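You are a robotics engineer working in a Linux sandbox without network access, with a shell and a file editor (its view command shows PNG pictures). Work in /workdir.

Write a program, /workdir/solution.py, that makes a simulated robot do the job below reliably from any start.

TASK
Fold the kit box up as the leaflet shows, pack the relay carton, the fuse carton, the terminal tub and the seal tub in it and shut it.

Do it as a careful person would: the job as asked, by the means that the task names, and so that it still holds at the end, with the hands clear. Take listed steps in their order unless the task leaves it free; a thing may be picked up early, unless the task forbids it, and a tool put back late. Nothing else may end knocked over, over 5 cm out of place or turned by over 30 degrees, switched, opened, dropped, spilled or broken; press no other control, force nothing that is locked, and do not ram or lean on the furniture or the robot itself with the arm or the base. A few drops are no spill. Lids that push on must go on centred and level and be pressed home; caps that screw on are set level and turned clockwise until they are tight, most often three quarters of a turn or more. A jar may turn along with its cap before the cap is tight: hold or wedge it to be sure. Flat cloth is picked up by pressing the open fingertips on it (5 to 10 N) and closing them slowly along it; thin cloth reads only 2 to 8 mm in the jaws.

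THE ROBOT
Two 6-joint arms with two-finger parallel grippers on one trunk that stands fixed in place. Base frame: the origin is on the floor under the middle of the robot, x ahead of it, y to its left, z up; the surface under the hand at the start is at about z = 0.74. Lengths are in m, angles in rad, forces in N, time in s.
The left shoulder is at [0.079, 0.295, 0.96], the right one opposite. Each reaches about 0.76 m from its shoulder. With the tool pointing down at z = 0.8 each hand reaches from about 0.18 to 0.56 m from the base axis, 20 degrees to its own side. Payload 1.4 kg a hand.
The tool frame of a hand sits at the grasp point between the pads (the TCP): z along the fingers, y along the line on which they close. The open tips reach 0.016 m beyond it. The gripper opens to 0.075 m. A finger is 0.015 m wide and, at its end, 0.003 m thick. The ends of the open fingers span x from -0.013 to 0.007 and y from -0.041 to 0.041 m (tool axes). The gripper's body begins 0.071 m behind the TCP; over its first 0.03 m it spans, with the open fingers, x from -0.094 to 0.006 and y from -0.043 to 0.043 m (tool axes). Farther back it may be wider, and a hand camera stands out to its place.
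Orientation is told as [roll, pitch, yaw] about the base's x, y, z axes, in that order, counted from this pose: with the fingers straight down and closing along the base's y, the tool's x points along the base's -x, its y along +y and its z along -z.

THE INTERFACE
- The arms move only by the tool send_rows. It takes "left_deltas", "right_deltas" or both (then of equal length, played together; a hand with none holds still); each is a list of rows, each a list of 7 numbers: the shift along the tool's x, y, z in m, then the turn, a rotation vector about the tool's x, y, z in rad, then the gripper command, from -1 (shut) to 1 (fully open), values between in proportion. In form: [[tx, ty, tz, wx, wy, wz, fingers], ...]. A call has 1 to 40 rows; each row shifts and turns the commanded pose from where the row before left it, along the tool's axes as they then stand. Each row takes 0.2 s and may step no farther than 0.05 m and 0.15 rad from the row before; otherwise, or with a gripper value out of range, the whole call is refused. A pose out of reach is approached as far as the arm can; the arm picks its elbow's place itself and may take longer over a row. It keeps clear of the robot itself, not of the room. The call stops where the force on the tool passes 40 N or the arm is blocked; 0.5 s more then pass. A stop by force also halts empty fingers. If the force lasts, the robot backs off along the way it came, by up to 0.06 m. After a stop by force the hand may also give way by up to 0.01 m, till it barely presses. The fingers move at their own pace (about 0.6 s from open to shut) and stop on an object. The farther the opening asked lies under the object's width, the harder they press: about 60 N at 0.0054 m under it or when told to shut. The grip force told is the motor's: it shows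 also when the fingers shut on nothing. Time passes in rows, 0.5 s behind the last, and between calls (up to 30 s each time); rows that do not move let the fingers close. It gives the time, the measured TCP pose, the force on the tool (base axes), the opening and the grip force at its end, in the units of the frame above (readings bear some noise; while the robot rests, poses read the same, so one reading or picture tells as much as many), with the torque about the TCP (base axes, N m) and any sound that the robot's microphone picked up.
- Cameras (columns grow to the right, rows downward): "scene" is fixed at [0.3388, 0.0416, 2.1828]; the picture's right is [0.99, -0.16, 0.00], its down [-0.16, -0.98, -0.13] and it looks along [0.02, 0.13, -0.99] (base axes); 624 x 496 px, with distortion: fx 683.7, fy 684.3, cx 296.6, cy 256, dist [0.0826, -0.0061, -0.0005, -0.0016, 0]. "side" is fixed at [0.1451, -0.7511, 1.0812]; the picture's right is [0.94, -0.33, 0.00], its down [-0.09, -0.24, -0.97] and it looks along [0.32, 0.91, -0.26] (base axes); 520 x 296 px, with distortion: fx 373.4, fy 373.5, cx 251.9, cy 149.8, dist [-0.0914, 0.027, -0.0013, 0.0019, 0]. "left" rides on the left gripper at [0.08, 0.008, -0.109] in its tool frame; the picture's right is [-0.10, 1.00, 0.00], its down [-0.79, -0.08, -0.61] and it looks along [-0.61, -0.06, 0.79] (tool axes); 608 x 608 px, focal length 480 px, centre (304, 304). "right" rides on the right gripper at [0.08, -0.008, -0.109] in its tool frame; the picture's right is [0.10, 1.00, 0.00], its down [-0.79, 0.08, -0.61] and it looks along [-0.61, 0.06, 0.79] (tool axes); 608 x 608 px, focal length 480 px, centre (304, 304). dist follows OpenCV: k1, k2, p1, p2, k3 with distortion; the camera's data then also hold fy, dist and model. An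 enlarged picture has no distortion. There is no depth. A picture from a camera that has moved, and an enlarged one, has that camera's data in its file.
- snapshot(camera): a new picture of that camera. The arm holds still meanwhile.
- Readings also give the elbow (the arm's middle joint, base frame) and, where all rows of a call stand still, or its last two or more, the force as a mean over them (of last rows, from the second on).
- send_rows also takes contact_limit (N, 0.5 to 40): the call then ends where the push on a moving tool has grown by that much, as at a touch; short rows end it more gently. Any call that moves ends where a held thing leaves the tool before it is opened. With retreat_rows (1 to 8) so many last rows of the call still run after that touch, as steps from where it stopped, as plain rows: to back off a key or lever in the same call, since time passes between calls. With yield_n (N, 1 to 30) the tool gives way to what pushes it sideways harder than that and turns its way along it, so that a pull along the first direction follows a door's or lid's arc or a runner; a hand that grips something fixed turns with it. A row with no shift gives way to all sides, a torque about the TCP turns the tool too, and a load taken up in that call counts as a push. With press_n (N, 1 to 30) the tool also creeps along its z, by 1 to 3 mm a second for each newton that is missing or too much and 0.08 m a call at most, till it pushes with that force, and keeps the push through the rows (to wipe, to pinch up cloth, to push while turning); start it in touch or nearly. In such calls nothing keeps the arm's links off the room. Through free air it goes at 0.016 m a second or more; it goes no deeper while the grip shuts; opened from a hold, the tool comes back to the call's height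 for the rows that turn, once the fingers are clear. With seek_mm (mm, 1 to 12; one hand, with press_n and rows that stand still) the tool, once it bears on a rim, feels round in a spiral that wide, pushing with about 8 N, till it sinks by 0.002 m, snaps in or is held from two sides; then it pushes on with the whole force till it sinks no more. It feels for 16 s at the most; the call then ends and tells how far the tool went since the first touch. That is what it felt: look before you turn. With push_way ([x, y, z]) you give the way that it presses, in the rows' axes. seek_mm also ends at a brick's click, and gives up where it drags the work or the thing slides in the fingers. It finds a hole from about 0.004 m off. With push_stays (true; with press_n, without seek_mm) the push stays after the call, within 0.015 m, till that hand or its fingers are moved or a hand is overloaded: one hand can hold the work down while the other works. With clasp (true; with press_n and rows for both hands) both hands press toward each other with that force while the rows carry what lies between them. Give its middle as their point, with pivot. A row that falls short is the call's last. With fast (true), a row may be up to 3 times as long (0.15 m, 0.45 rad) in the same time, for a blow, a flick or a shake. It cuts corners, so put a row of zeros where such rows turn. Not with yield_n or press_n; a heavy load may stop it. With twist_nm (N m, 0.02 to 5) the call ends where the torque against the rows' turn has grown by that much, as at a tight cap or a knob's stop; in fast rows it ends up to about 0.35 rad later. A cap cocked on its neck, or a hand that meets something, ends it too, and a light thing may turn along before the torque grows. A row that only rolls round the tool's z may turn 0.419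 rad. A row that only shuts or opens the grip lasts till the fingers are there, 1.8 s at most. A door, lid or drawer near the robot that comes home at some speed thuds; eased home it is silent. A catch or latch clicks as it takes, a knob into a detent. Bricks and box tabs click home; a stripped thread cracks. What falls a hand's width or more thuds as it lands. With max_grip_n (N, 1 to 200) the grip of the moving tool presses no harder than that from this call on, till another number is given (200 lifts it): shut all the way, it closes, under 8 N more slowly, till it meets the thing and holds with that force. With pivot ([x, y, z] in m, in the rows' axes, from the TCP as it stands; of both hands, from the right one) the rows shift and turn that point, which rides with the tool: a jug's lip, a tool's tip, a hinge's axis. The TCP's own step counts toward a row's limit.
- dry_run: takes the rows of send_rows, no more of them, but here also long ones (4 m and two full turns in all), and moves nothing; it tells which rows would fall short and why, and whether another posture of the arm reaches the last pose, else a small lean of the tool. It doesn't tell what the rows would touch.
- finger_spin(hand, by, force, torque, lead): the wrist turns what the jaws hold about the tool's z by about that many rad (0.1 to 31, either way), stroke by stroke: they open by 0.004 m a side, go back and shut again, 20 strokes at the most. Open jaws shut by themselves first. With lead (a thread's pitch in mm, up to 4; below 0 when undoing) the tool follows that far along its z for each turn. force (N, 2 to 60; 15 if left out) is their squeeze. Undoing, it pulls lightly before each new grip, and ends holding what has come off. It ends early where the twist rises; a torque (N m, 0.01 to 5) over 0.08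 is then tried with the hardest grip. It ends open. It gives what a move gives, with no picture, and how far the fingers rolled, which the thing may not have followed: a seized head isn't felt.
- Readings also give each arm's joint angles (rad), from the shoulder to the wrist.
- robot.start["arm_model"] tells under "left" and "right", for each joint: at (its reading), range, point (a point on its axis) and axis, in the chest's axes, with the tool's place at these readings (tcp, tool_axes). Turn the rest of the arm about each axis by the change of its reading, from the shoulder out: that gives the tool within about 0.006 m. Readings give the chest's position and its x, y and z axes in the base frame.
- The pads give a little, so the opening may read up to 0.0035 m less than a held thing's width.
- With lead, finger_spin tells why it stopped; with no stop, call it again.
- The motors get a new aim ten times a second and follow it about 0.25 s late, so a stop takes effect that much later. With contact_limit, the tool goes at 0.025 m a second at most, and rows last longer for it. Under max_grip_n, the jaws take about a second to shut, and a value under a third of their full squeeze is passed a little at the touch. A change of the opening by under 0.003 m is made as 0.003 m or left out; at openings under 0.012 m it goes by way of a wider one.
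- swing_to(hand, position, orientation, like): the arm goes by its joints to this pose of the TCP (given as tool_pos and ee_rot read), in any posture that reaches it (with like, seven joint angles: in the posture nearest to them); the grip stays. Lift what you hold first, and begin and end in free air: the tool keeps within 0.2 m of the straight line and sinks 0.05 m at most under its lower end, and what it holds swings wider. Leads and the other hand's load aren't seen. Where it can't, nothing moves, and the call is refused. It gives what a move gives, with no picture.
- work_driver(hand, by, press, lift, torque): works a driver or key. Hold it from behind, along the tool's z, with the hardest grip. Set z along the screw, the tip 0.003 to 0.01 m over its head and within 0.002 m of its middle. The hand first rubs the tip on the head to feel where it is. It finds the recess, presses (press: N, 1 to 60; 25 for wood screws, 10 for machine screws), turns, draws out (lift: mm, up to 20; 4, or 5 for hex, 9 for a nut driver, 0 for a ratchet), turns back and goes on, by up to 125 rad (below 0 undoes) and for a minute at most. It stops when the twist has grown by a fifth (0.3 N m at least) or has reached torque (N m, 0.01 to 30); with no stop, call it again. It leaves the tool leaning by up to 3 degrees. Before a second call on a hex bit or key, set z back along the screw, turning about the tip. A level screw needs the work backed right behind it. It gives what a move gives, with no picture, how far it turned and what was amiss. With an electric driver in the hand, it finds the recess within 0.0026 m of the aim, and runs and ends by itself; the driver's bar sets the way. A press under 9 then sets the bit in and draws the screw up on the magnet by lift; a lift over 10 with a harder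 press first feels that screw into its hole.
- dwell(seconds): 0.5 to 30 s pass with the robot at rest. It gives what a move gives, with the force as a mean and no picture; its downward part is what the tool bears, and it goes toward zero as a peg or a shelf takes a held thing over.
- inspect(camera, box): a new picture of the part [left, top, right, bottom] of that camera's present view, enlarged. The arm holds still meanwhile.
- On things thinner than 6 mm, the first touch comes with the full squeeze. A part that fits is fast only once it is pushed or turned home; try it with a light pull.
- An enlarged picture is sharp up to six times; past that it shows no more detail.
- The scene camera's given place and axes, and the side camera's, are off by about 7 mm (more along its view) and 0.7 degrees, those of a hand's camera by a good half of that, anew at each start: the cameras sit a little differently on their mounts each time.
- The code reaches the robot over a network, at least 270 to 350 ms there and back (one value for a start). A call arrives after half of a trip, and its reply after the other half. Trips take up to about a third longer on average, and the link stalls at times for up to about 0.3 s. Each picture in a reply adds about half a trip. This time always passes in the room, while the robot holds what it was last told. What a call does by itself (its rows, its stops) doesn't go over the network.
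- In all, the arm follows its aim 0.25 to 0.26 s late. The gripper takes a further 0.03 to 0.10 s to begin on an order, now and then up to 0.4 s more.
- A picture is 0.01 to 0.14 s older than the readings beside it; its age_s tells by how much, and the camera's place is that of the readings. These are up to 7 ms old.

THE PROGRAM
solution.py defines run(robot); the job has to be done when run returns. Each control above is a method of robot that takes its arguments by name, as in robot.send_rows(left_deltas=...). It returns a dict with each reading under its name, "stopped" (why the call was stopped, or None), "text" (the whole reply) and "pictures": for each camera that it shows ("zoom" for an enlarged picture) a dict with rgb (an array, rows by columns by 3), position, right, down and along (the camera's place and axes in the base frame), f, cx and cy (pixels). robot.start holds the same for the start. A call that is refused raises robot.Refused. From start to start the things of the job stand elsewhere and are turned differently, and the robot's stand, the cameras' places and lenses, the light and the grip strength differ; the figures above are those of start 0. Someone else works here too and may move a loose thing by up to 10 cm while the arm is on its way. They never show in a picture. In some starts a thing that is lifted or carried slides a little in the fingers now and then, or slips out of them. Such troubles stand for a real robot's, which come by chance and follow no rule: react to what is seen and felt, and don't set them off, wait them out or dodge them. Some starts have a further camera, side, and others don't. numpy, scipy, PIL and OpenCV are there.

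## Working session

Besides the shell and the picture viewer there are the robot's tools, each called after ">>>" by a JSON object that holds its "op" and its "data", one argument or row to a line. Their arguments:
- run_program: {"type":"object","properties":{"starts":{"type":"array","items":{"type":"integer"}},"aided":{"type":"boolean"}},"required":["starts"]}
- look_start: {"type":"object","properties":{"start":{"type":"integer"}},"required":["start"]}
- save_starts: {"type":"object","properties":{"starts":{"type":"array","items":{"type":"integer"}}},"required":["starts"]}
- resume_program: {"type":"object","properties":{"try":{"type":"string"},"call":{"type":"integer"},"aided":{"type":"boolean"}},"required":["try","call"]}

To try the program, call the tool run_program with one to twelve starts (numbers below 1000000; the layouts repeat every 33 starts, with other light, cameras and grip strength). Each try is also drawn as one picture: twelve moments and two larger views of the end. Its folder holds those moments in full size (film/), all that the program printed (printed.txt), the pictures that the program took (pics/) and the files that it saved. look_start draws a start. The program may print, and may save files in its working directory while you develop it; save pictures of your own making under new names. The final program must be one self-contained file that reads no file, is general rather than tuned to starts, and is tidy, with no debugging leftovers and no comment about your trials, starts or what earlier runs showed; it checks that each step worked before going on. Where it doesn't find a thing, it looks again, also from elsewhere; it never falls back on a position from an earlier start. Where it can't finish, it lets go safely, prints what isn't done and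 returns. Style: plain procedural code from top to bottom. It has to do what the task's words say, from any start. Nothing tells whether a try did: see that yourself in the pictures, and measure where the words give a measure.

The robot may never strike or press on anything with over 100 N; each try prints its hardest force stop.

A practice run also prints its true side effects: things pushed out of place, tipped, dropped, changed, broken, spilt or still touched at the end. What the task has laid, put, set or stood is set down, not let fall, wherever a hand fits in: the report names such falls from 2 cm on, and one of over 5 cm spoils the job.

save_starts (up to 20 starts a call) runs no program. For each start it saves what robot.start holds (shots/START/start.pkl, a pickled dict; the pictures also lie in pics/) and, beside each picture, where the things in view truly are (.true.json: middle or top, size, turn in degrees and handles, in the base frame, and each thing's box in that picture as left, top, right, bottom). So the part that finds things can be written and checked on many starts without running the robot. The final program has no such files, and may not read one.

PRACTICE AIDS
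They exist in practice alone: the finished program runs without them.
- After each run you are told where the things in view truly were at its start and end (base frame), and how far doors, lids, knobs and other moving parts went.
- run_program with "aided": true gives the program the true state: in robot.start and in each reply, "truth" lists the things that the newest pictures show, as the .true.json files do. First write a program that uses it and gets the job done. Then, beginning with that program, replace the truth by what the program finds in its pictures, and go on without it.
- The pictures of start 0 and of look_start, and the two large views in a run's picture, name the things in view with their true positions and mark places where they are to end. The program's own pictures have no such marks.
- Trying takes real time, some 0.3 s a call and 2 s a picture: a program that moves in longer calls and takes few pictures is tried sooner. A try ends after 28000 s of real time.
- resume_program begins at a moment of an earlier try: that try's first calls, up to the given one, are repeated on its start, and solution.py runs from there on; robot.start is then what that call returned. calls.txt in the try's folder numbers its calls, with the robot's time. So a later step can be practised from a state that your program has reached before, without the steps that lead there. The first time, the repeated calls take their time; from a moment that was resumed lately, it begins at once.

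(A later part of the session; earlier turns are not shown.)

```bash
cd /workdir && sed -n 1,420p dev/core.py
```

```text
"""Fold the kit box as the leaflet shows, pack the two cartons and the two tubs in it, and shut it.

A model of the blank is fitted to the cameras' pictures. That tells where the box is, how far each crease is folded and
where the fingertips truly are. Card springs back, so each crease is bent well past the angle at which it is to stay.
"""
import collections
import contextlib
import re
import types
import cv2
import numpy as np
from scipy.ndimage import map_coordinates
from scipy.spatial import cKDTree
from scipy.spatial.transform import Rotation

S = types.SimpleNamespace()
HANDS = ('left', 'right')
SIGN = {'left': -1, 'right': 1}
OTHER = {'left': 'right', 'right': 'left'}
UP = np.array([0, 0, 1.0])
TABLE = 0.74
MM = 0.001
DEG = np.pi / 180


class Unfinished(Exception):
    """A step could not be done."""


class Lost(Exception):
    """The box is not where, or not as, it was expected, or a hand ran into something."""


# ---------------------------------------------------------------- poses

def sin(degrees):
    return np.sin(degrees * DEG)


def cos(degrees):
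    return np.cos(degrees * DEG)


def rx(a):
    c, s = np.cos(a), np.sin(a)
    return np.array([[1, 0, 0], [0, c, -s], [0, s, c]])


def ry(a):
    c, s = np.cos(a), np.sin(a)
    return np.array([[c, 0, s], [0, 1, 0], [-s, 0, c]])


def rz(a):
    c, s = np.cos(a), np.sin(a)
    return np.array([[c, -s, 0], [s, c, 0], [0, 0, 1]])


def rotmat(v):
    return cv2.Rodrigues(np.array(v, float))[0]


def rotvec(R):
    return Rotation.from_matrix(R).as_rotvec()


def frame(R=np.eye(3), p=(0, 0, 0)):
    M = np.eye(4)
    M[:3, :3], M[:3, 3] = R, p
    return M


def inv(M):
    return frame(M[:3, :3].T, -M[:3, :3].T @ M[:3, 3])


def apply(M, p):
    return np.asarray(p, float) @ M[:3, :3].T + M[:3, 3]


def shifted(M, d):
    return frame(M[:3, :3], M[:3, 3] + d)


def between(A, B, s):
    turn = rotvec(A[:3, :3].T @ B[:3, :3])
    return frame(A[:3, :3] @ rotmat(s * turn), A[:3, 3] + s * (B[:3, 3] - A[:3, 3]))


def apart(A, B):
    return np.linalg.norm(A[:3, 3] - B[:3, 3]), np.linalg.norm(rotvec(A[:3, :3].T @ B[:3, :3]))


def unit(v):
    return v / np.maximum(np.linalg.norm(v, axis=-1, keepdims=True), 1e-12)


def wrap(a):
    return (a + np.pi) % (2 * np.pi) - np.pi


# ---------------------------------------------------------------- the arms
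# Joint angles count from "upper arm upright, forearm level, tool down", alike for both arms.

DOWN = np.diag([-1.0, 1, -1])
SHOULDER = {'left': np.array([0.06, 0.3, 0.96]), 'right': np.array([0.06, -0.3, 0.96])}
Q_LOW = np.array([-2.0, -1.535, -1.535, -3.106, -1.535, -2.059])
Q_HIGH = np.array([2.0, 2.059, 1.483, -0.035, 1.535, 2.059])
UPPER, FORE = 0.264, np.hypot(0.245, 0.06)
WRIST_TO_TCP = np.array([-0.044, 0, -0.1663])
FRICTION_LAG = np.array([0.004, 0.013, 0.008, 0.005, 0.008, 0.006])
STIFFNESS = np.array([72.0, 75, 70, 8.7, 9, 9])
PLAY = 0.003
TIP = frame(p=(0.001, 0, 0.016))


def links(hand, q):
    """Tool pose, and a point and the axis of each joint."""
    R1 = rz(q[0])
    p2 = SHOULDER[hand] + R1 @ [0.02, 0, 0]
    p3 = p2 + R1 @ ry(q[1]) @ [0, 0, UPPER]
    p4 = p3 + R1 @ ry(q[1] + q[2]) @ [0.245, 0, 0.06]
    R4 = R1 @ ry(q[1] + q[2] + q[3])
    wrist = p4 + R4 @ [0, 0, -0.074]
    R6 = R4 @ rx(-q[4]) @ rz(-q[5])
    points = np.array([SHOULDER[hand], p2, p3, p4, wrist, wrist])
    axes = np.array([R1[:, 2], R1[:, 1], R1[:, 1], R1[:, 1], -R4[:, 0], -R6[:, 2]])
    return frame(R6 @ DOWN, wrist + R6 @ WRIST_TO_TCP), points, axes


def fk(hand, q):
    return links(hand, q)[0]


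def ik(hand, M):
    R6 = M[:3, :3] @ DOWN
    w = M[:3, 3] - R6 @ WRIST_TO_TCP - SHOULDER[hand]
    q1 = np.arctan2(w[1], w[0])
    L = rz(-q1) @ R6
    pitch, side, roll = np.arctan2(L[0, 2], L[2, 2]), np.arcsin(np.clip(L[1, 2], -1, 1)), -np.arctan2(L[1, 0], L[1, 1])
    x, z = np.hypot(w[0], w[1]) - 0.02 + 0.074 * np.sin(pitch), w[2] + 0.074 * np.cos(pitch)
    d = np.hypot(x, z)
    q2 = np.arctan2(x, z) - np.arccos(np.clip((UPPER ** 2 + d * d - FORE ** 2) / (2 * UPPER * d), -1, 1))
    elbow = np.arccos(np.clip((UPPER ** 2 + FORE ** 2 - d * d) / (2 * UPPER * FORE), -1, 1))
    q3 = np.pi - elbow - np.arctan2(0.245, 0.06)
    return np.array([q1, q2, q3, pitch - q2 - q3, side, roll])


def push_torques(hand, q, force):
    """The joint torques with which the fingertips push with this force."""
    M, points, axes = links(hand, q)
    return np.cross(axes, apply(M, TIP[:3, 3]) - points) @ force


def weight_torques(hand, q):
    M, points, axes = links(hand, q)
    centres = np.array([(points[1] + points[2]) / 2, (points[2] + points[3]) / 2, points[3], points[4],
                        apply(M, [-0.044, 0, -0.1])])
    loads = 9.8 * np.array([1.5, 1.0, 0.45, 0.35, 0.8])
    moments = [loads[max(j - 1, 0):] @ (centres[max(j - 1, 0):] - points[j]) for j in range(6)]
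    return np.array([m[0] * a[1] - m[1] * a[0] for m, a in zip(moments, axes)])


# ---------------------------------------------------------------- the blank (mm; +y points to the lid)

def mirrored(outline):
    return [(-x, y) for x, y in outline[::-1]]


def both_halves(outline):
    return outline + mirrored(outline)


CARD = 0.003
SIDE = [(86.5, -63.2), (129.3, -63.2), (129.3, 63.2), (86.5, 63.2)]
FRONT_EAR = [(89.3, -63.2), (89.3, -118), (117.3, -118), (127.2, -98.4), (127.2, -63.2)]
BACK_EAR = [(89.3, 63.2), (127.2, 63.2), (127.2, 93.8), (117.3, 113.4), (89.3, 113.4)]
WING = [(82.2, 116), (88.5, 117.3), (95.5, 121.8), (103, 129.7), (110, 141), (116.6, 154.2), (116.6, 212.5), (82.2, 226)]
SLOT = [(29.2, -61.3), (29.2, -56.8), (65.6, -56.8), (65.6, -61.3)]
PANELS = {  # parent, a point of the crease, its axis, outline
    'base': ('base', (0, 0), (0, 0), both_halves([(86.5, -66.5), (86.5, 66.5)])),
    'rside': ('base', (86.5, 0), (0, -1), SIDE),
    'lside': ('base', (-86.5, 0), (0, 1), mirrored(SIDE)),
    'rfe': ('rside', (0, -63.2), (-1, 0), FRONT_EAR),
    'lfe': ('lside', (0, -63.2), (-1, 0), mirrored(FRONT_EAR)),
    'rbe': ('rside', (0, 63.2), (1, 0), BACK_EAR),
    'lbe': ('lside', (0, 63.2), (1, 0), mirrored(BACK_EAR)),
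    'front': ('base', (0, -66.5), (-1, 0), both_halves([(87.6, -109.5), (87.6, -71), (86.3, -66.5)])),
    'top': ('front', (0, -109.5), (-1, 0), both_halves([(83.4, -116.4), (83.4, -109.5)])),
    'inner': ('top', (0, -116.4), (-1, 0), both_halves([(29.9, -156.2), (31.8, -159.2), (62.8, -159.2),
                                                        (64.9, -156.2), (80.5, -156.2), (83.4, -116.4)])),
    'back': ('base', (0, 66.5), (1, 0), both_halves([(86.2, 66.5), (86.2, 109.8)])),
    'lid': ('back', (0, 109.8), (1, 0), both_halves([(82.2, 109.8), (82.2, 232.7)])),
    'rwing': ('lid', (82.2, 0), (0, -1), WING),
    'lwing': ('lid', (-82.2, 0), (0, 1), mirrored(WING)),
    'flap': ('lid', (0, 232.7), (1, 0), both_halves([(77, 232.7), (65.5, 267.3)])),
}
NAMES = list(PANELS)
PARENT = [NAMES.index(p[0]) for p in PANELS.values()]
CREASE_AT = np.array([(*p[1], 0) for p in PANELS.values()]) * MM
CREASE_AXIS = np.array([(*p[2], 0) for p in PANELS.values()], float)
OUTLINES = [np.array(p[3]) * MM for p in PANELS.values()]
SLOTS = [np.array(SLOT) * MM, np.array(mirrored(SLOT)) * MM]
CARRIED_BY = np.zeros((len(NAMES), len(NAMES)))
for _i in range(1, len(NAMES)):
    CARRIED_BY[_i] = CARRIED_BY[PARENT[_i]]
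    CARRIED_BY[_i, _i] = 1


def panel_frames(B, angles):
    """For each panel, the map from the flat blank to the room."""
    F = [B]
    for i in range(1, len(NAMES)):
        R = rotmat(CREASE_AXIS[i] * angles[i - 1])
        F.append(F[PARENT[i]] @ frame(R, CREASE_AT[i] - R @ CREASE_AT[i]))
    return np.array(F)


def rim_points(step):
    panel, point, normal = [], [], []
    for i, outline in list(enumerate(OUTLINES)) + [(0, slot) for slot in SLOTS]:
        for a, b in zip(outline, np.roll(outline, -1, 0)):
            n = max(1, int(np.linalg.norm(b - a) / step))
            along = unit(b - a)
            for s in (np.arange(n) + 0.5) / n:
                panel.append(i)
                point.append([*(a + s * (b - a)), 0])
                normal.append([along[1], -along[0], 0])
    return np.array(panel), np.array(point), np.array(normal)


RIM_PANEL, RIM_POINT, RIM_NORMAL = rim_points(0.002)


def rim_in_room(F):
    return np.einsum('nij,nj->ni', F[RIM_PANEL, :3, :3], RIM_POINT) + F[RIM_PANEL, :3, 3]


def within(outline, xy):
    a, b = outline[None], np.roll(outline, -1, 0)[None]
    x, y = xy[:, :1], xy[:, 1:2]
    crossing = a[..., 0] + (b[..., 0] - a[..., 0]) * (y - a[..., 1]) / (b[..., 1] - a[..., 1] + 1e-15)
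    return (((a[..., 1] > y) != (b[..., 1] > y)) & (x < crossing)).sum(1) % 2 == 1


def first_hit(F, eye, X):
    """Share of the way from the eye to each point at which card is met (inf: none)."""
    best = np.full(len(X), np.inf)
    for i, outline in enumerate(OUTLINES):
        o, d = apply(inv(F[i]), eye), (X - eye) @ F[i, :3, :3]
        low, high = outline.min(0), outline.max(0)
        for z in (-CARD / 2, 0, CARD / 2):
            s = (z - o[2]) / (d[:, 2] + 1e-12)
            xy = o[:2] + s[:, None] * d[:, :2]
            k = np.nonzero((s > 0) & (s < best) & (xy > low).all(1) & (xy < high).all(1))[0]
            k = k[within(outline, xy[k])]
            if i == 0:
                k = k[~(within(SLOTS[0], xy[k]) | within(SLOTS[1], xy[k]))]
            best[k] = s[k]
    return best


# ---------------------------------------------------------------- what is estimated
# One Gaussian holds the box's pose, its fold angles, the scene camera's error and the arms' errors.

BOX, FOLDS, SCENE = slice(0, 6), slice(6, 20), slice(20, 26)
ARM = {'left': slice(26, 59), 'right': slice(59, 92)}
MOUNT, OFFSET, SAG, SLACK, LENS, WANDER = (slice(0, 6), slice(6, 12), slice(12, 15), slice(15, 21), slice(21, 27),
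                                           slice(27, 33))
WANDER_SIGMA = 0.002


def start_estimate():
    mean, sigma = np.zeros(33), np.zeros(33)
    sigma[MOUNT] = [0.02, 0.02, 0.01, 0.01, 0.01, 0.005]
    sigma[OFFSET] = [0.02, 0.02, 0.02, 0.07, 0.04, 0.06]
    mean[SAG], sigma[SAG] = [0, 0.004, 0.008], [0.002, 0.003, 0.006]
    mean[SLACK], sigma[SLACK] = [0.003, 0.001, 0.001, 0.001, 0.002, 0.0015], 0.0012
    sigma[LENS] = [0.003] * 3 + [0.006] * 3
    sigma[WANDER] = WANDER_SIGMA
    S.x = np.r_[0.4, 0, TABLE + CARD / 2, np.zeros(23), mean, mean]
    S.P = np.diag(np.r_[1, 1, 1e-4, 1e-3, 1e-3, 1, [0.003] * 14, [0.006] * 3 + [0.01] * 3, sigma, sigma] ** 2)


def box_pose(x=None):
    x = S.x if x is None else x
    return frame(rotmat([x[3], x[4], 0]) @ rz(x[5]), x[:3])


def fold(name):
    return S.x[5 + NAMES.index(name)] / DEG


def expect(name, degrees, doubt):
    """Forget what is known of a fold, and expect it about here."""
    i = 5 + NAMES.index(name)
    S.P[i, :] = S.P[:, i] = 0
    S.x[i], S.P[i, i] = degrees * DEG, (doubt * DEG) ** 2


def box_may_have_moved(shift, turn):
    for i, doubt in ((0, shift), (1, shift), (5, turn)):
        S.P[i, i] += doubt ** 2


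def joint_errors(e, hand, q, slack):
    sag = np.r_[0, e[SAG], 0, 0] * weight_torques(hand, q)
    return e[OFFSET] + e[WANDER] + sag - e[SLACK] * slack


def mount(e):
    return frame(rotmat(e[MOUNT][3:]), e[MOUNT][:3])


def tool(hand, x=None):
    """Where the tool truly is."""
    e, q = (S.x if x is None else x)[ARM[hand]], S.q[hand]
    return mount(e) @ fk(hand, q + joint_errors(e, hand, q, S.slack[hand]))


def tip(hand):
    """The tool's frame, moved to the middle between the fingertips."""
    return tool(hand) @ TIP


def joints_for(hand, M, slack=np.zeros(6)):
    """The joint readings that truly put the fingertips at M."""
    e = S.x[ARM[hand]]
    true = ik(hand, inv(mount(e)) @ M @ inv(TIP))
    return true - joint_errors(e, hand, true - e[OFFSET], slack)


def camera_pose(camera, picture, x):
    u, _, v = np.linalg.svd(np.stack([picture['right'], picture['down'], picture['along']], 1))
    told = frame(u @ v, picture['position'])
    if camera == 'scene':
        return told @ frame(rotmat(x[SCENE][3:]), x[SCENE][:3])
    lens = x[ARM[camera]][LENS]
    return tool(camera, x) @ CAMERA_ON_TOOL[camera] @ frame(rotmat(lens[3:]), lens[:3])


def camera_on_tool(side):
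    along = unit(np.array([-0.6092, -0.0596 * side, 0.7908]))
    right = unit(np.cross([0, 0, 1], along)) * -1
    return frame(np.stack([right, np.cross(along, right), along], 1), [0.0801, 0.0078 * side, -0.1092])


CAMERA_ON_TOOL = {'left': camera_on_tool(1), 'right': camera_on_tool(-1)}


def camera_jacobian(camera, picture, x):
    C, J = camera_pose(camera, picture, x), np.zeros((6, len(x)))
    block = SCENE if camera == 'scene' else ARM[camera]
    for i in range(block.start, block.stop):
        moved = x.copy()
        moved[i] += 1e-5
        D = camera_pose(camera, picture, moved)
        W = D[:3, :3] @ C[:3, :3].T
        J[:, i] = np.r_[D[:3, 3] - C[:3, 3], W[2, 1], W[0, 2], W[1, 0]] / 1e-5
    return J


def project(picture, C, X):
    c = (X - C[:3, 3]) @ C[:3, :3]
    z = np.maximum(c[..., 2], 1e-3)
    x, y = c[..., 0] / z, c[..., 1] / z
    if 'dist' in picture:
        k1, k2, p1, p2, k3 = picture['dist']
        r = np.minimum(x * x + y * y, 1.5)
        g = 1 + r * (k1 + r * (k2 + r * k3))
        x, y = x * g + 2 * p1 * x * y + p2 * (r + 2 * x * x), y * g + p1 * (r + 2 * y * y) + 2 * p2 * x * y
    return np.stack([picture['cx'] + picture['f'] * x, picture['cy'] + picture.get('fy', picture['f']) * y], -1) - 0.5


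def fuse(H, residual):
    """Kalman update with residuals that are scaled to unit noise."""
    gain = S.P @ H.T @ np.linalg.inv(H @ S.P @ H.T + np.eye(len(H)))
    S.x = S.x + gain @ residual
    S.P = S.P - gain @ H @ S.P
    S.P = (S.P + S.P.T) / 2


# ---------------------------------------------------------------- pictures

def hues(camera, picture):
    """Smoothed picture, its log red/green and blue/green with the colour cast taken out, and its brightness."""
    image = cv2.GaussianBlur(picture['rgb'].astype(np.float32), (0, 0), 0.8)
    red, blue = (np.log((image[..., k] + 4) / (image[..., 1] + 4)) for k in (0, 2))
    if camera in S.cast:
        bench = (abs(red - S.cast[camera][0] + 0.27) < 0.14) & (abs(blue - S.cast[camera][1] + 0.18) < 0.2)
    else:  # the bench is green in warm and in cold light alike
        bench = abs(red + blue + 0.46) < 0.18
    bench &= image[..., 1] > 40
    if bench.mean() > 0.08:
        bench &= image[..., 1] > 0.5 * np.percentile(image[..., 1][bench], 90)
        S.cast[camera] = np.median(red[bench]) + 0.25, np.median(blue[bench]) + 0.18, np.median(image[..., 1][bench])
    cast = S.cast.get(camera, (0, 0, 100))
    return image, red - cast[0], blue - cast[1], image[..., 1] / cast[2]


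def gripper_parts(width):
    """The gripper as convex lumps of points in the tool's frame."""
    def lump(xs, ys, zs):
        return np.array([(x, y, z) for x in xs for y in ys for z in zs], float)
    parts = [lump((-101, 7), (-44, 44), (-66, -92)), lump((-76, -12), (-32, 32), (-92, -200)),
             lump((-15, 100), (-22, 22), (-112, -140))]
    cuts = [(16, -5, 2.2), (-12, -30, 7), (-30, -46, 13), (-44, -62, 19), (-57, -96, 27), (-68, -98, 33)]
    for side in (-1, 1):
        inner = side * width / MM / 2
        for pair in zip(cuts, cuts[1:]):
            parts.append(np.vstack([lump((x, 7), (inner, inner + side * thick), (z,)) for z, x, thick in pair]))
    return [part * MM for part in parts]


def hands_mask(camera, picture, C):
    mask = np.zeros(picture['rgb'].shape[:2], np.uint8)
    for hand in HANDS:
        parts = gripper_parts(S.now[hand + '_gripper_width'])
        for part in parts[:1] + parts[3:] if hand == camera else parts:
            X = apply(tool(hand), part)
```

```bash
cd /workdir && sed -n 420,985p dev/core.py
```

```text
            X = apply(tool(hand), part)
            depth = (X - C[:3, 3]) @ C[:3, 2]
            if depth.min() > 0.01:
                hull = cv2.convexHull(project(picture, C, X).round().astype(np.int32))
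                cv2.fillConvexPoly(mask, hull, 1)
                cv2.polylines(mask, [hull], True, 1, int(2 + 0.004 * picture['f'] / depth.mean()))
    return mask > 0


def sample(image, points):
    return map_coordinates(image, [points[..., 1], points[..., 0]], order=1, mode='nearest')


def card_mask(red, blue, light):
    return (red > 0.06) & (red < 0.5) & (blue < -0.15) & (blue > -0.75) & (light > 0.25)


def bench_mask(red, blue, light):
    return (abs(red + 0.25) < 0.14) & (abs(blue + 0.18) < 0.16) & (light > 0.5)


def on_box(picture, C, mask):
    """Those patches of a mask that the box overlaps, as it is estimated."""
    _, labels = cv2.connectedComponents(mask.astype(np.uint8))
    X = rim_in_room(panel_frames(box_pose(), S.x[FOLDS]))
    u = project(picture, C, X[(X - C[:3, 3]) @ C[:3, 2] > 0.02]).round().astype(int)
    u = u[((u >= 0) & (u < mask.shape[::-1])).all(1)]
    return mask & np.isin(labels, labels[u[:, 1], u[:, 0]])


def card_edges(camera, picture, C):
    """Points, to a fraction of a pixel, where card meets bench, and the normals that point off the card."""
    image, red, blue, light = hues(camera, picture)
    card = on_box(picture, C, card_mask(red, blue, light))
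    warm = (cv2.GaussianBlur(red, (0, 0), 0.7) > 0).astype(np.uint8)
    ys, xs = np.nonzero(warm - cv2.erode(warm, np.array([[0, 1, 0], [1, 1, 1], [0, 1, 0]], np.uint8)))
    smooth = cv2.GaussianBlur(np.clip(red, -0.25, 0.25), (0, 0), 1.3)
    n = -unit(np.stack([cv2.Sobel(smooth, -1, 1, 0)[ys, xs], cv2.Sobel(smooth, -1, 0, 1)[ys, xs]], 1))
    u = np.stack([xs, ys], 1) + 0.5 * n
    dull = (red < -0.08) & (np.hypot(red + 0.25, blue + 0.18) < 0.3)
    keep = ((sample(card * 1.0, u - 3 * n) > 0.5) & (sample(dull * 1.0, u + 3 * n) > 0.5) & (sample(dull * 1.0, u + 6 * n) > 0.5)
            & ~hands_mask(camera, picture, C)[ys, xs] & (u > 4).all(1) & (u < np.array(red.shape[::-1]) - 5).all(1))
    u, n = u[keep][::2], n[keep][::2]
    steps = np.arange(-3, 3.1, 0.5)
    profile = sample(image[..., 0] - image[..., 1] * np.exp(S.cast.get(camera, (0,))[0] - 0.25),
                     u[:, None] + steps[None, :, None] * n[:, None])
    share = ((profile - profile[:, -1:]) / np.maximum(profile[:, :1] - profile[:, -1:], 1)).clip(0, 1)
    return u + (0.5 * share.sum(1) - 3.25)[:, None] * n, n


def outline_in_view(picture, C, F):
    """The box's silhouette: points in the room, their panels, their pixels and their normals in the picture."""
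    eye, R, X = C[:3, 3], F[RIM_PANEL, :3, :3], rim_in_room(F)
    N, Z = np.einsum('nij,nj->ni', R, RIM_NORMAL), R[:, :, 2]
    view = eye - X
    X = X - Z * (CARD / 2 * np.sign((view * Z).sum(1) * (view * N).sum(1)))[:, None]
    along = np.cross(Z, N)
    out = unit(np.cross(along, view))
    out *= np.sign((out * N).sum(1))[:, None]
    u = project(picture, C, X)
    size = np.array(picture['rgb'].shape[1::-1])
    k = np.nonzero((u > -80).all(1) & (u < size + 80).all(1) & (-view @ C[:3, 2] > 0.03))[0]
    k = k[np.isinf(first_hit(F, eye, X[k] + 0.0005 * out[k]))]
    n = unit(project(picture, C, X[k] + MM * along[k]) - u[k])[:, ::-1] * [1, -1]
    n *= np.sign(((project(picture, C, X[k] + MM * out[k]) - u[k]) * n).sum(1))[:, None]
    return X[k], RIM_PANEL[k], u[k], n


def edge_rows(picture, C, F, X, panel, n, J_camera):
    """How far each edge point moves along its normal with each estimated figure."""
    g = np.stack([((project(picture, C, X + 1e-5 * e) - project(picture, C, X)) * n).sum(1) / 1e-5 for e in np.eye(3)], 1)
    H = -np.c_[g, np.cross(X - C[:3, 3], g)] @ J_camera
    H[:, BOX] = np.c_[g, np.cross(X - F[0, :3, 3], g)]
    for i in range(1, len(NAMES)):
        arm = X - apply(F[i], CREASE_AT[i])
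        H[:, 5 + i] = CARRIED_BY[panel, i] * (np.cross(arm, g) @ (F[i, :3, :3] @ CREASE_AXIS[i]))
    return H


def match_view(camera, picture, edges, x, reaches):
    """Pull the estimate onto the edges of one picture. Gives it, its covariance and the share of edges explained."""
    points, normals = edges
    prior = np.linalg.inv(S.P + 1e-14 * np.eye(len(x)))
    J_camera = camera_jacobian(camera, picture, x)
    info, good = prior, np.zeros(len(points))
    for reach in reaches:
        C, F = camera_pose(camera, picture, x), panel_frames(box_pose(x), x[FOLDS])
        X, panel, u, n = outline_in_view(picture, C, F)
        if len(X) < 5 or len(points) < 5:
            return x, S.P, 0.0
        pixel = picture['f'] * MM / ((X - C[:3, 3]) @ C[:3, 2])
        bend = 2 * max(reach, 3) * np.median(pixel)
        far, k = cKDTree(np.c_[u, bend * n]).query(np.c_[points, bend * normals])
        miss = ((points - u[k]) * n[k]).sum(1)
        scale = np.maximum(reach * pixel[k], 1.0)
        near = far < 2.5 * scale + 1.5 * pixel[k] + 0.2 * bend
        H = edge_rows(picture, C, F, X, panel, n, J_camera)[k]
        noise = (0.4 ** 2 + (0.25 * pixel[k]) ** 2 + (0.15 * scale) ** 2) * (4 + 4 * pixel[k])
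        step = np.zeros(len(x))
        for _ in range(3):
            good = near / (1 + ((miss - H @ step) / scale) ** 2) ** 2
            info = prior + (H.T * (good / noise)) @ H
            step = np.linalg.solve(info, (H.T * (good / noise)) @ miss + prior @ (S.x - x))
        x = x + step
    P = np.linalg.inv(info)
    return x, (P + P.T) / 2, good.mean()


def absorb(camera, picture, wary=1):
    """Update the estimate from a picture's edges; the less sure it is, the farther and the more often they are sought."""
    C, F = camera_pose(camera, picture, S.x), panel_frames(box_pose(), S.x[FOLDS])
    edges = card_edges(camera, picture, C)
    X, panel, _, n = outline_in_view(picture, C, F)
    if len(X) < 20 or len(edges[0]) < 40:
        return False
    H = edge_rows(picture, C, F, X, panel, n, camera_jacobian(camera, picture, S.x))
    doubts = np.sqrt(((H @ S.P) * H).sum(1)) * ((X - C[:3, 3]) @ C[:3, 2]) / picture['f'] / MM
    reach = np.clip(2.5 * np.percentile(doubts, 70), 5, 20) * wary
    reaches = list(np.geomspace(reach, 1.0, int(3.5 * np.log(reach)))) + [0.8, 0.8]
    best = match_view(camera, picture, edges, S.x, reaches)
    for _ in range(int(reach / 3)):
        if best[2] < 0.72:
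            guess = S.rng.multivariate_normal(S.x, S.P, check_valid='ignore')
            best = max(best, match_view(camera, picture, edges, guess, reaches), key=lambda match: match[2])
    S.last_fit = best[2], len(edges[0]), reach  #dev
    if best[2] > 0.4:
        S.x, S.P = best[:2]
    return best[2] > 0.4


def take(camera):
    reply = S.robot.snapshot(camera=camera)
    note(reply)
    return reply['pictures'][camera]


def take_close(centre, radius):
    """An enlarged picture from the scene camera of the place about a point."""
    whole = S.scene
    C = camera_pose('scene', whole, S.x)
    u = project(whole, C, np.asarray(centre, float))
    half = radius * whole['f'] / np.linalg.norm(centre - C[:3, 3])
    size = np.array(whole['rgb'].shape[1::-1])
    half = np.minimum(half * size / size.min(), size / 2)
    u = np.clip(u, half, size - half)
    reply = S.robot.inspect(camera='scene', box=[int(v) for v in np.r_[u - half, u + half]])
    note(reply)
    return reply['pictures']['zoom']


CELL = 0.003
PLAN = np.stack([*np.meshgrid(np.arange(-80, 360) * CELL, np.arange(-220, 220) * CELL), np.full((440, 440), TABLE)], -1)


def plan_view(camera, picture, image):
    """An image that goes with a picture, laid out on the bench's plan: rows run along y and columns along x."""
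    u = project(picture, camera_pose(camera, picture, S.x), PLAN).clip(-9, 9999).astype(np.float32)
    return cv2.remap(image.astype(np.float32), u, None, cv2.INTER_LINEAR)


def free_spots(camera, picture):
    """Points of the bench about which the picture shows it bare."""
    bench = (plan_view(camera, picture, bench_mask(*hues(camera, picture)[1:])) > 0.5).astype(np.uint8)
    room = cv2.distanceTransform(cv2.medianBlur(bench, 3), cv2.DIST_L2, 5) * CELL
    return PLAN[::6, ::6][room[::6, ::6] > 0.036]


def survey(picture):
    """Find the bench's front edge and the foot of the leaflet's stand."""
    _, red, blue, light = hues('scene', picture)
    X = PLAN

    def plan(mask):
        return (plan_view('scene', picture, mask) > 0.5).astype(np.uint8)
    share = plan(bench_mask(red, blue, light) & (light > 0.65))[20:-20].mean(0)
    rise = np.convolve(np.minimum(share, 0.6 * share.max()), [1] * 13 + [-1] * 13, 'same') * (abs(X[0, :, 0] - 0.23) < 0.22)
    S.edge = X[0, rise.argmax(), 0] - CELL / 2
    pale = plan((abs(red - 0.05) < 0.14) & (blue > -0.25) & (light > 1.0)) * ((X[..., 0] > 0.38) & (abs(X[..., 1]) < 0.45))
    pale = cv2.morphologyEx(cv2.morphologyEx(pale, cv2.MORPH_CLOSE, np.ones((3, 3))), cv2.MORPH_OPEN, np.ones((3, 3)))
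    count, labels, stats, _ = cv2.connectedComponentsWithStats(pale)
    if count > 1 and stats[1:, cv2.CC_STAT_AREA].max() > 700:
        board = X[labels == 1 + stats[1:, cv2.CC_STAT_AREA].argmax()]
        turns = np.arange(-40, 41) * DEG
        depths = [board @ rz(turn)[:, 0] for turn in turns]
        R = rz(turns[np.argmax([(depth < depth.min() + 0.012).sum() for depth in depths])])
        behind, along = (board @ R)[:, :2].T
        near, far = (along[behind < behind.min() + depth].min() for depth in (0.025, 0.05))
        S.stand = frame(R, R @ [behind.min(), min(2 * near - far, near + 0.015) - CELL, TABLE])


def stand_gaps(points):
    """How far points are from the leaflet's stand, whose board leans back from its foot."""
    behind, along, up = apply(inv(S.stand), points).T
    return np.hypot(np.maximum(-along, 0), np.maximum(0.45 * up - 0.89 * behind, 0))


def evidence(camera, picture):
    """Lines of sight past the box: the eye, their ends, whether they show card or bench, and the area (mm2) of each."""
    C = camera_pose(camera, picture, S.x)
    _, red, blue, light = hues(camera, picture)
    pixel = picture['f'] * MM / np.linalg.norm(S.x[:3] - C[:3, 3])
    stride, free = int(3 * pixel) + 1, ~hands_mask(camera, picture, C)
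    card, bench = (cv2.erode((mask & free).astype(np.uint8), np.ones((int(5 * pixel) | 1,) * 2))[::stride, ::stride] > 0
                   for mask in (on_box(picture, C, card_mask(red - 0.06, blue + 0.1, light)), bench_mask(red, blue, light)))
    v, u = np.nonzero(card | bench)
    rays = np.c_[(np.c_[u, v] * stride + 0.5 - [picture['cx'], picture['cy']]) / picture['f'], np.ones(len(u))] @ C[:3, :3].T
    ends = C[:3, 3] + rays * (TABLE - C[2, 3]) / np.minimum(rays[:, 2:], -0.01)
    near = (np.linalg.norm(ends - S.x[:3], axis=1) < 0.45) & (stand_gaps(ends) > 0.01) & (ends[:, 0] > S.edge - 0.1)
    return C[:3, 3], ends[near], card[v, u][near], (stride / pixel) ** 2


def contradiction(x, eye, ends, card, area):
    """The area (mm2) that shows card where an estimate has bench, or bench where it has card."""
    F, aside = panel_frames(box_pose(x), x[FOLDS]), rz(x[5]) @ [0.0012, 0.0012, 0]
    one, other = (np.isfinite(first_hit(F, eye, ends + d)) != card for d in (aside, -aside))
    return area * (one & other).sum()


def guess_folds(names, sights):
    """Try each of these folds at all angles, and expect it where the picture contradicts it least."""
    for name in names * min(len(names), 2):
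        costs = {}
        for degrees in (fold(name), *range(0, 121, 8)):
            x = S.x.copy()
            x[5 + NAMES.index(name)] = degrees * DEG
            costs[degrees] = contradiction(x, *sights) + 2 * abs(degrees - fold(name))
        expect(name, min(costs, key=costs.get), 6)


def leapt(camera, before):
    """Whether the estimate has moved a hand farther than a calibrated hand can be off."""
    return S.calibrated.get(camera, False) and apart(tool(camera, before), tool(camera))[0] > 0.015


def look(camera, *doubtful):
    """Update the estimate from a new picture, if it can be made to agree with that. Gives whether it can."""
    picture = take_close(apply(box_pose(), [0, 0.05, 0]), 0.24) if camera == 'scene' else take(camera)
    x, P = S.x.copy(), S.P.copy()
    for wary in (1, 2):
        if absorb(camera, picture, wary) and not leapt(camera, x) and contradiction(S.x, *evidence(camera, picture)) < 150 * wary:
            return True
        S.x, S.P = x.copy(), P.copy()
        if wary == 1:
            guess_folds(doubtful, evidence(camera, picture))
            S.P[FOLDS, FOLDS] += np.diag(np.where(abs(S.x[FOLDS]) > 5 * DEG, 3 * DEG, 0) ** 2)
            box_may_have_moved(0.005, 0.04)
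            if camera in ARM:
                S.P[ARM[camera], ARM[camera]][WANDER, WANDER] += np.eye(6) * 0.006 ** 2
    return False


def look_before(hand):
    """Look at the box with a hand's camera before that hand touches it.

    After a vain look the box is found afresh from above. If that leads the hand to the same spot, every fold is
    doubted; and if the picture still tells nothing, the view from above has to do.
    """
    again = apart(tip(hand), S.vain_spot)[0] < 0.01
    if not look(hand, *NAMES[1:] * int(again)) and not again:
        S.vain_spot = tip(hand)
        raise Lost('the box is not as expected')


def search_box(turn):
    """Search the whole bench for the box as it is folded, turned by up to so many degrees from where it was."""
    half, picture = 95, take('scene')
    _, red, blue, light = hues('scene', picture)
    votes = plan_view('scene', picture, card_mask(red, blue, light) * 1.0 - ((red < -0.12) & (light > 0.4)))
    votes[stand_gaps(PLAN.reshape(-1, 3)).reshape(votes.shape) == 0] = 0
    eye, best = np.array(picture['position']), (-np.inf,)
    for yaw in S.x[5] + np.arange(-turn, turn, 3) * DEG:
        shape = np.zeros((2 * half + 1,) * 2, np.float32)
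        for F, outline in zip(panel_frames(frame(rz(yaw), S.x[:3]), S.x[FOLDS]), OUTLINES):
            points = apply(F, np.c_[outline, np.zeros(len(outline))]) - eye
            shadow = eye + points * (TABLE - eye[2]) / points[:, 2:] - S.x[:3]
            cv2.fillPoly(shape, [(shadow[:, :2] / CELL + half).round().astype(np.int32)], 1)
        shape = 2 * shape - cv2.dilate(shape, np.ones((11, 11)))
        _, score, _, where = cv2.minMaxLoc(cv2.matchTemplate(votes, shape / abs(shape).sum(), cv2.TM_CCORR))
        best = max(best, (score, *PLAN[where[1] + half, where[0] + half, :2], wrap(yaw)))
    for i, value, doubt in zip((0, 1, 5), best[1:], (0.02, 0.02, 0.1)):
        S.P[i, :] = S.P[:, i] = 0
        S.x[i], S.P[i, i] = value, doubt ** 2


def absorb_fingertips(hand, picture):
    """Tie the hand camera to the open fingertips that it sees."""
    image = cv2.GaussianBlur(picture['rgb'].astype(np.float32).max(2), (0, 0), 0.8)
    rows, residual = [], []
    for side in (-1, 1):
        corner = np.array([0.0063, side * (S.now[hand + '_gripper_width'] / 2 + 0.0011), 0.0154])

        def pixel(lens):
            return project(picture, CAMERA_ON_TOOL[hand] @ frame(rotmat(lens[3:]), lens[:3]), corner)
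        lens = S.x[ARM[hand]][LENS]
        left, top = (pixel(np.zeros(6)) - [60, 55]).astype(int)
        window = image[top:top + 130, left:left + 120]
        level = (np.percentile(window, 8) + np.percentile(window, 70)) / 2
        dark = cv2.morphologyEx((window < level).astype(np.uint8), cv2.MORPH_OPEN, np.ones((3, 3)))
        _, labels, stats, _ = cv2.connectedComponentsWithStats(dark)
        ys, xs = np.nonzero(labels == 1 + stats[1:, cv2.CC_STAT_AREA].argmax())
        if not 5 < ys.min() < 110 or not 15 < (ys == ys.min() + 20).sum() < 40:
            return False
        seen = np.array([left + xs[ys < ys.min() + 4].mean(), top + ys.min()])
        H = np.zeros((2, len(S.x)))
        H[:, ARM[hand]][:, LENS] = np.stack([(pixel(lens + 1e-5 * e) - pixel(lens)) / 1e-5 for e in np.eye(6)], 1)
        rows.append(H / 0.6)
        residual.append((seen - pixel(lens)) / 0.6)
    H, residual = np.vstack(rows), np.concatenate(residual)
    if residual @ np.linalg.solve(H @ S.P @ H.T + np.eye(4), residual) > 25:
        return False
    fuse(H, residual)
    return True


# ---------------------------------------------------------------- moving

def told_pose(reply, hand):
    return frame(Rotation.from_euler('xyz', reply[hand + '_ee_rot']).as_matrix() @ DOWN, reply[hand + '_tool_pos'])


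def note(reply):
    """Take over the readings of a reply. A stop makes the measured pose the commanded one."""
    if 'left_tool_pos' not in reply:
        return
    S.now = reply
    S.heard += reply.get('heard') or ''
    for hand in HANDS:
        if reply.get('stopped') or hand + ' hand out of reach' in reply['text']:
            S.aim[hand] = told_pose(reply, hand)
            S.adrift.add(hand)
        q = ik(hand, told_pose(reply, hand))
        moved = q - S.q[hand]
        S.q[hand] = q
        S.slack[hand] = np.clip(S.slack[hand] + moved / PLAY, -1, 1)
        keep = np.exp(-abs(moved).sum() / 0.5)
        i = np.arange(len(S.x))[ARM[hand]][WANDER]
        S.x[i] *= keep
        S.P[i, :] *= keep
        S.P[:, i] *= keep
        S.P[i, i] += (1 - keep ** 2) * WANDER_SIGMA ** 2


def begin(robot):
    S.robot, S.now, S.scene = robot, robot.start, robot.start['pictures']['scene']
    S.rng, S.cast, S.heard = np.random.default_rng(0), {}, ''
    S.items, S.stand, S.edge = {}, frame(p=(9, 0, TABLE)), 0
    S.vain_spot, S.vain_grasps = frame(), []
    S.calibrated = {hand: False for hand in HANDS}
    S.aim = {hand: told_pose(robot.start, hand) for hand in HANDS}
    S.q = {hand: ik(hand, S.aim[hand]) for hand in HANDS}
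    S.slack = {hand: np.zeros(6) for hand in HANDS}
    S.goal, S.width, S.adrift = {}, {hand: 75 for hand in HANDS}, set()
    start_estimate()
    for camera in ('scene', *HANDS):
        hues(camera, robot.start['pictures'][camera])


def play(aims, rest=0, **options):
    """Send each hand through its list of (commanded tool pose, opening)."""
    tracks = {hand: [] for hand in aims}
    count = max(len(steps) for steps in aims.values())
    steps = {hand: [(S.aim[hand], 0)] + aims[hand] + aims[hand][-1:] * (count - len(aims[hand])) for hand in aims}
    for k in range(count):
        gaps = [apart(steps[hand][k][0], steps[hand][k + 1][0]) for hand in aims]
        n = int(max(max(d / 0.048, a / 0.14) for d, a in gaps)) + 1
        for hand in aims:
            (A, _), (B, width) = steps[hand][k:k + 2]
            tracks[hand] += [(between(A, B, (i + 1) / n), width) for i in range(n)]
    tracks = {hand: track + track[-1:] * rest for hand, track in tracks.items()}
    for first in range(0, len(next(iter(tracks.values()))), 40):
        rows = {}
        for hand, track in tracks.items():
            rows[hand + '_deltas'] = []
            for M, width in track[first:first + 40]:
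                D = inv(S.aim[hand]) @ M
                rows[hand + '_deltas'].append([float(v) for v in (*D[:3, 3], *rotvec(D[:3, :3]), width / 37.5 - 1)])
                S.aim[hand], S.width[hand] = M, width
        left_over = {hand: [(S.aim[hand], S.width[hand])] for hand in HANDS}
        reply = S.robot.send_rows(**rows, **options)
        note(reply)
        for hand, track in tracks.items():
            way = np.array([ik(hand, M) for M, _ in track[first:first + 40]])
            lag = way[-1] - S.q[hand]
            S.slack[hand] = np.where(np.ptp(way, axis=0) > 0.03, np.clip(lag / FRICTION_LAG * 2, -1, 1), S.slack[hand])
        stopped = reply['stopped'] or ''
        if 'left the tool' in stopped:
            row = first + int(re.search(r'row (\d+)', stopped).group(1))
            left_over.update({hand: track[row - 1:] for hand, track in tracks.items()})
            return play(left_over, **options)
        if stopped or 'out of reach' in reply['text']:
            S.goal = {hand: goal for hand, goal in S.goal.items() if hand not in aims and not stopped}
            if stopped:
                raise Lost(stopped)
            return


def anchor(hand):
    """A stop leaves the commanded pose in doubt; in free air, command it afresh."""
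    if hand in S.adrift or astray(hand) > 0.02:
        R, position = S.aim[hand][:3, :3], S.aim[hand][:3, 3]
        with contextlib.suppress(S.robot.Refused):
            note(S.robot.swing_to(hand=hand, position=position.tolist(), like=S.now[hand + '_joint angles'],
                                  orientation=Rotation.from_matrix(R @ DOWN).as_euler('xyz').tolist()))
            S.adrift.discard(hand)


Step = collections.namedtuple('Step', 'pose width force', defaults=[np.zeros(3)])


def present(hand):
    return S.goal.get(hand, Step(tip(hand), S.width[hand]))


def follow(paths, speed=0.15, turn=0.6, rest=1, **options):
    """Lead the fingertips along straight lines through the given steps, making up for the joints' friction and give."""
    count = max(len(path) for path in paths.values())
    corners = {hand: [present(hand)] + path + path[-1:] * (count - len(path)) for hand, path in paths.items()}
    dense = {hand: [] for hand in paths}
    for k in range(count):
        seconds = 0
        for A, B in (c[k:k + 2] for c in corners.values()):
            far, angle = apart(A.pose, B.pose)
            seconds = max(seconds, far / speed, angle / turn, np.linalg.norm(B.force - A.force) / 20,
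                          abs(B.width - A.width) / 100)
        n = int(seconds / 0.2) + 1
        for hand, c in corners.items():
            A, B = c[k:k + 2]
            dense[hand] += [Step(between(A.pose, B.pose, s), A.width + s * (B.width - A.width), A.force + s * (B.force - A.force))
                            for s in np.arange(1, n + 1) / n]
    aims = {}
    for hand, path in dense.items():
        before, lead, aims[hand] = joints_for(hand, corners[hand][0].pose), S.slack[hand].copy(), []
        for step in path:
            q = joints_for(hand, step.pose)
            lead = np.clip(lead + (q - before) / 0.002, -1, 1)
            give = push_torques(hand, q, step.force) / STIFFNESS
            aims[hand].append((fk(hand, q + give + lead * (FRICTION_LAG + S.x[ARM[hand]][SLACK])), np.clip(step.width, 0, 75)))
            before = q
        S.goal[hand] = path[-1]
    play(aims, rest, **options)


def astray(hand):
    """How far the fingertips are from their goal."""
    return apart(tip(hand), present(hand).pose)[0]


def settle(hands, tolerance, rounds):
    """Nudge the joints until the fingertips rest at their goals."""
    for _ in range(rounds):
        aims = {}
        for hand in hands:
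            if astray(hand) > tolerance:
                need = joints_for(hand, present(hand).pose, S.slack[hand]) - S.q[hand]
                lag = ik(hand, S.aim[hand]) - S.q[hand]
                way = np.sign(need)
                unstick = np.clip(0.8 * FRICTION_LAG - way * lag, 0, 1.6 * FRICTION_LAG) + (1 - way * S.slack[hand]) * S.x[ARM[hand]][SLACK]
                aims[hand] = [(fk(hand, S.q[hand] + lag + need + way * unstick * (abs(need) > 0.0015)), S.width[hand])]
        if aims:
            play(aims, 1)


def set_grip(hand, width, **options):
    S.goal[hand] = present(hand)._replace(width=width)
    play({hand: [(S.aim[hand], width)]}, **options)


def attitude(camera, lean_to=0.0, lean=0.0):
    """Fingers down with the hand camera towards one bearing, then the hand leant towards another (degrees)."""
    axis = np.array([-np.sin(lean_to * DEG), np.cos(lean_to * DEG), 0])
    return rotmat(axis * lean * DEG) @ rz((camera - 180) * DEG) @ DOWN


def place_of(x, y, yaw):
    return frame(rz(yaw * DEG), [x, y, TABLE])


def yaw_of(place):
    return np.arctan2(place[1, 0], place[0, 0]) / DEG


def box_place():
    return place_of(S.x[0], S.x[1], S.x[5] / DEG)


def at(x, y, z, R):
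    """A fingertip pose over the box: mm in the box's axes, z above the bench."""
    return box_place() @ frame(R, np.array([x, y, z]) * MM)


def hand_points(M, width):
    """Points spread over the gripper with its fingertips at M."""
    shares = np.array([0, 0.25, 0.5])[:, None, None, None]
    lumps = [(part[None] + shares * (part[:, None] - part[None])).reshape(-1, 3) for part in gripper_parts(width * MM)]
    return apply(M @ inv(TIP), np.vstack(lumps))


def shoulder_gap(points):
    """How far these points stay from the shoulders and the upper arms that rise from them."""
    return np.hypot(points[:, 0] - SHOULDER['left'][0], abs(points[:, 1]) - SHOULDER['left'][1]).min() - 0.05


def room_gap(points):
    """How far these points stay from the leaflet's stand and from the robot's body."""
    body = np.hypot(np.maximum(points[:, 0] - 0.16, 0), np.maximum(points[:, 2] - 0.87, 0))
    return min(stand_gaps(points).min(), body.min(), shoulder_gap(points))


def joint_room(hand, M):
    """How far (rad) the arm is from its nearest limit with the fingertips at M."""
    q = joints_for(hand, M)
    return min((q - Q_LOW).min(), (Q_HIGH - q).min(), q[2] + 1.05)


def travel(hand, *goals, speed=0.18):
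    """Go along straight lines, turning the hand the way round that the wrist allows."""
    path, before = [], present(hand)
    for goal in goals:
        A, B = joints_for(hand, before.pose), joints_for(hand, goal.pose)
        for s in (1 / 3, 2 / 3) if abs(A - B).max() > 1 else ():
            halfway = frame(fk(hand, A + s * (B - A))[:3, :3], between(before.pose, goal.pose, s)[:3, 3])
            while shoulder_gap(hand_points(halfway, 0)) < 0.055:
                halfway = shifted(halfway, [0.01, 0, 0])
            path.append(Step(halfway, before.width + s * (goal.width - before.width)))
        path.append(goal)
        before = goal
    follow({hand: path}, speed, 0.7)


def withdraw(*hands):
    """Take hands back to the robot, out of the way and out of the view from above."""
    for hand in hands:
        goal = frame(attitude(-SIGN[hand] * 110), [0.2, -SIGN[hand] * 0.31, TABLE + 0.18])
        M, width, _ = present(hand)
        raised = shifted(M, UP * max(TABLE + 0.1 - M[2, 3], 0))
        while joint_room(hand, raised) < 0 and apart(raised, M)[0] < 0.12:
            raised = shifted(raised, 0.01 * unit(SHOULDER[hand] - raised[:3, 3]))
        if apart(M, goal)[0] > 0.01:
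            travel(hand, Step(raised, width), Step(goal, 75), speed=0.22)
        anchor(hand)


def release(*hands):
    """Take the force off hands, lower what they carry till it rests, open their fingers and back them off a little."""
    S.goal.clear()
    for hand in hands:
        M, width = tip(hand), S.now[hand + '_gripper_width'] / MM
        if S.width[hand] == 0 and width > 15:
            with contextlib.suppress(Lost):
                follow({hand: [Step(shifted(M, UP * (TABLE + 0.004 - M[2, 3])), 0)]}, contact_limit=10)
        follow({hand: [Step(tip(hand), S.width[hand])]})
    for hand in hands:
        M, width = tip(hand), max(S.now[hand + '_gripper_width'] / MM + 10, 20)
        set_grip(hand, min(width, 75), rest=3, max_grip_n=200)
        follow({hand: [Step(M @ frame(p=(0, 0, -0.035)), width)]}, 0.08)


def look_out(hand, point):
    """A picture of the bench about a point from a hand's camera."""
    out = (point - SHOULDER[hand]) * [1, 1, 0]
    place = SHOULDER[hand] + unit(out) * np.clip(np.linalg.norm(out) - 0.04, 0.2, 0.4)
    M = frame(attitude(np.arctan2(-out[1], -out[0]) / DEG), [place[0], place[1], TABLE + 0.17])
    while stand_gaps(hand_points(M, 75)).min() < 0.04:
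        M = shifted(M, -0.01 * unit(out))
    travel(hand, Step(M, 75), speed=0.22)
    return take(hand)
```

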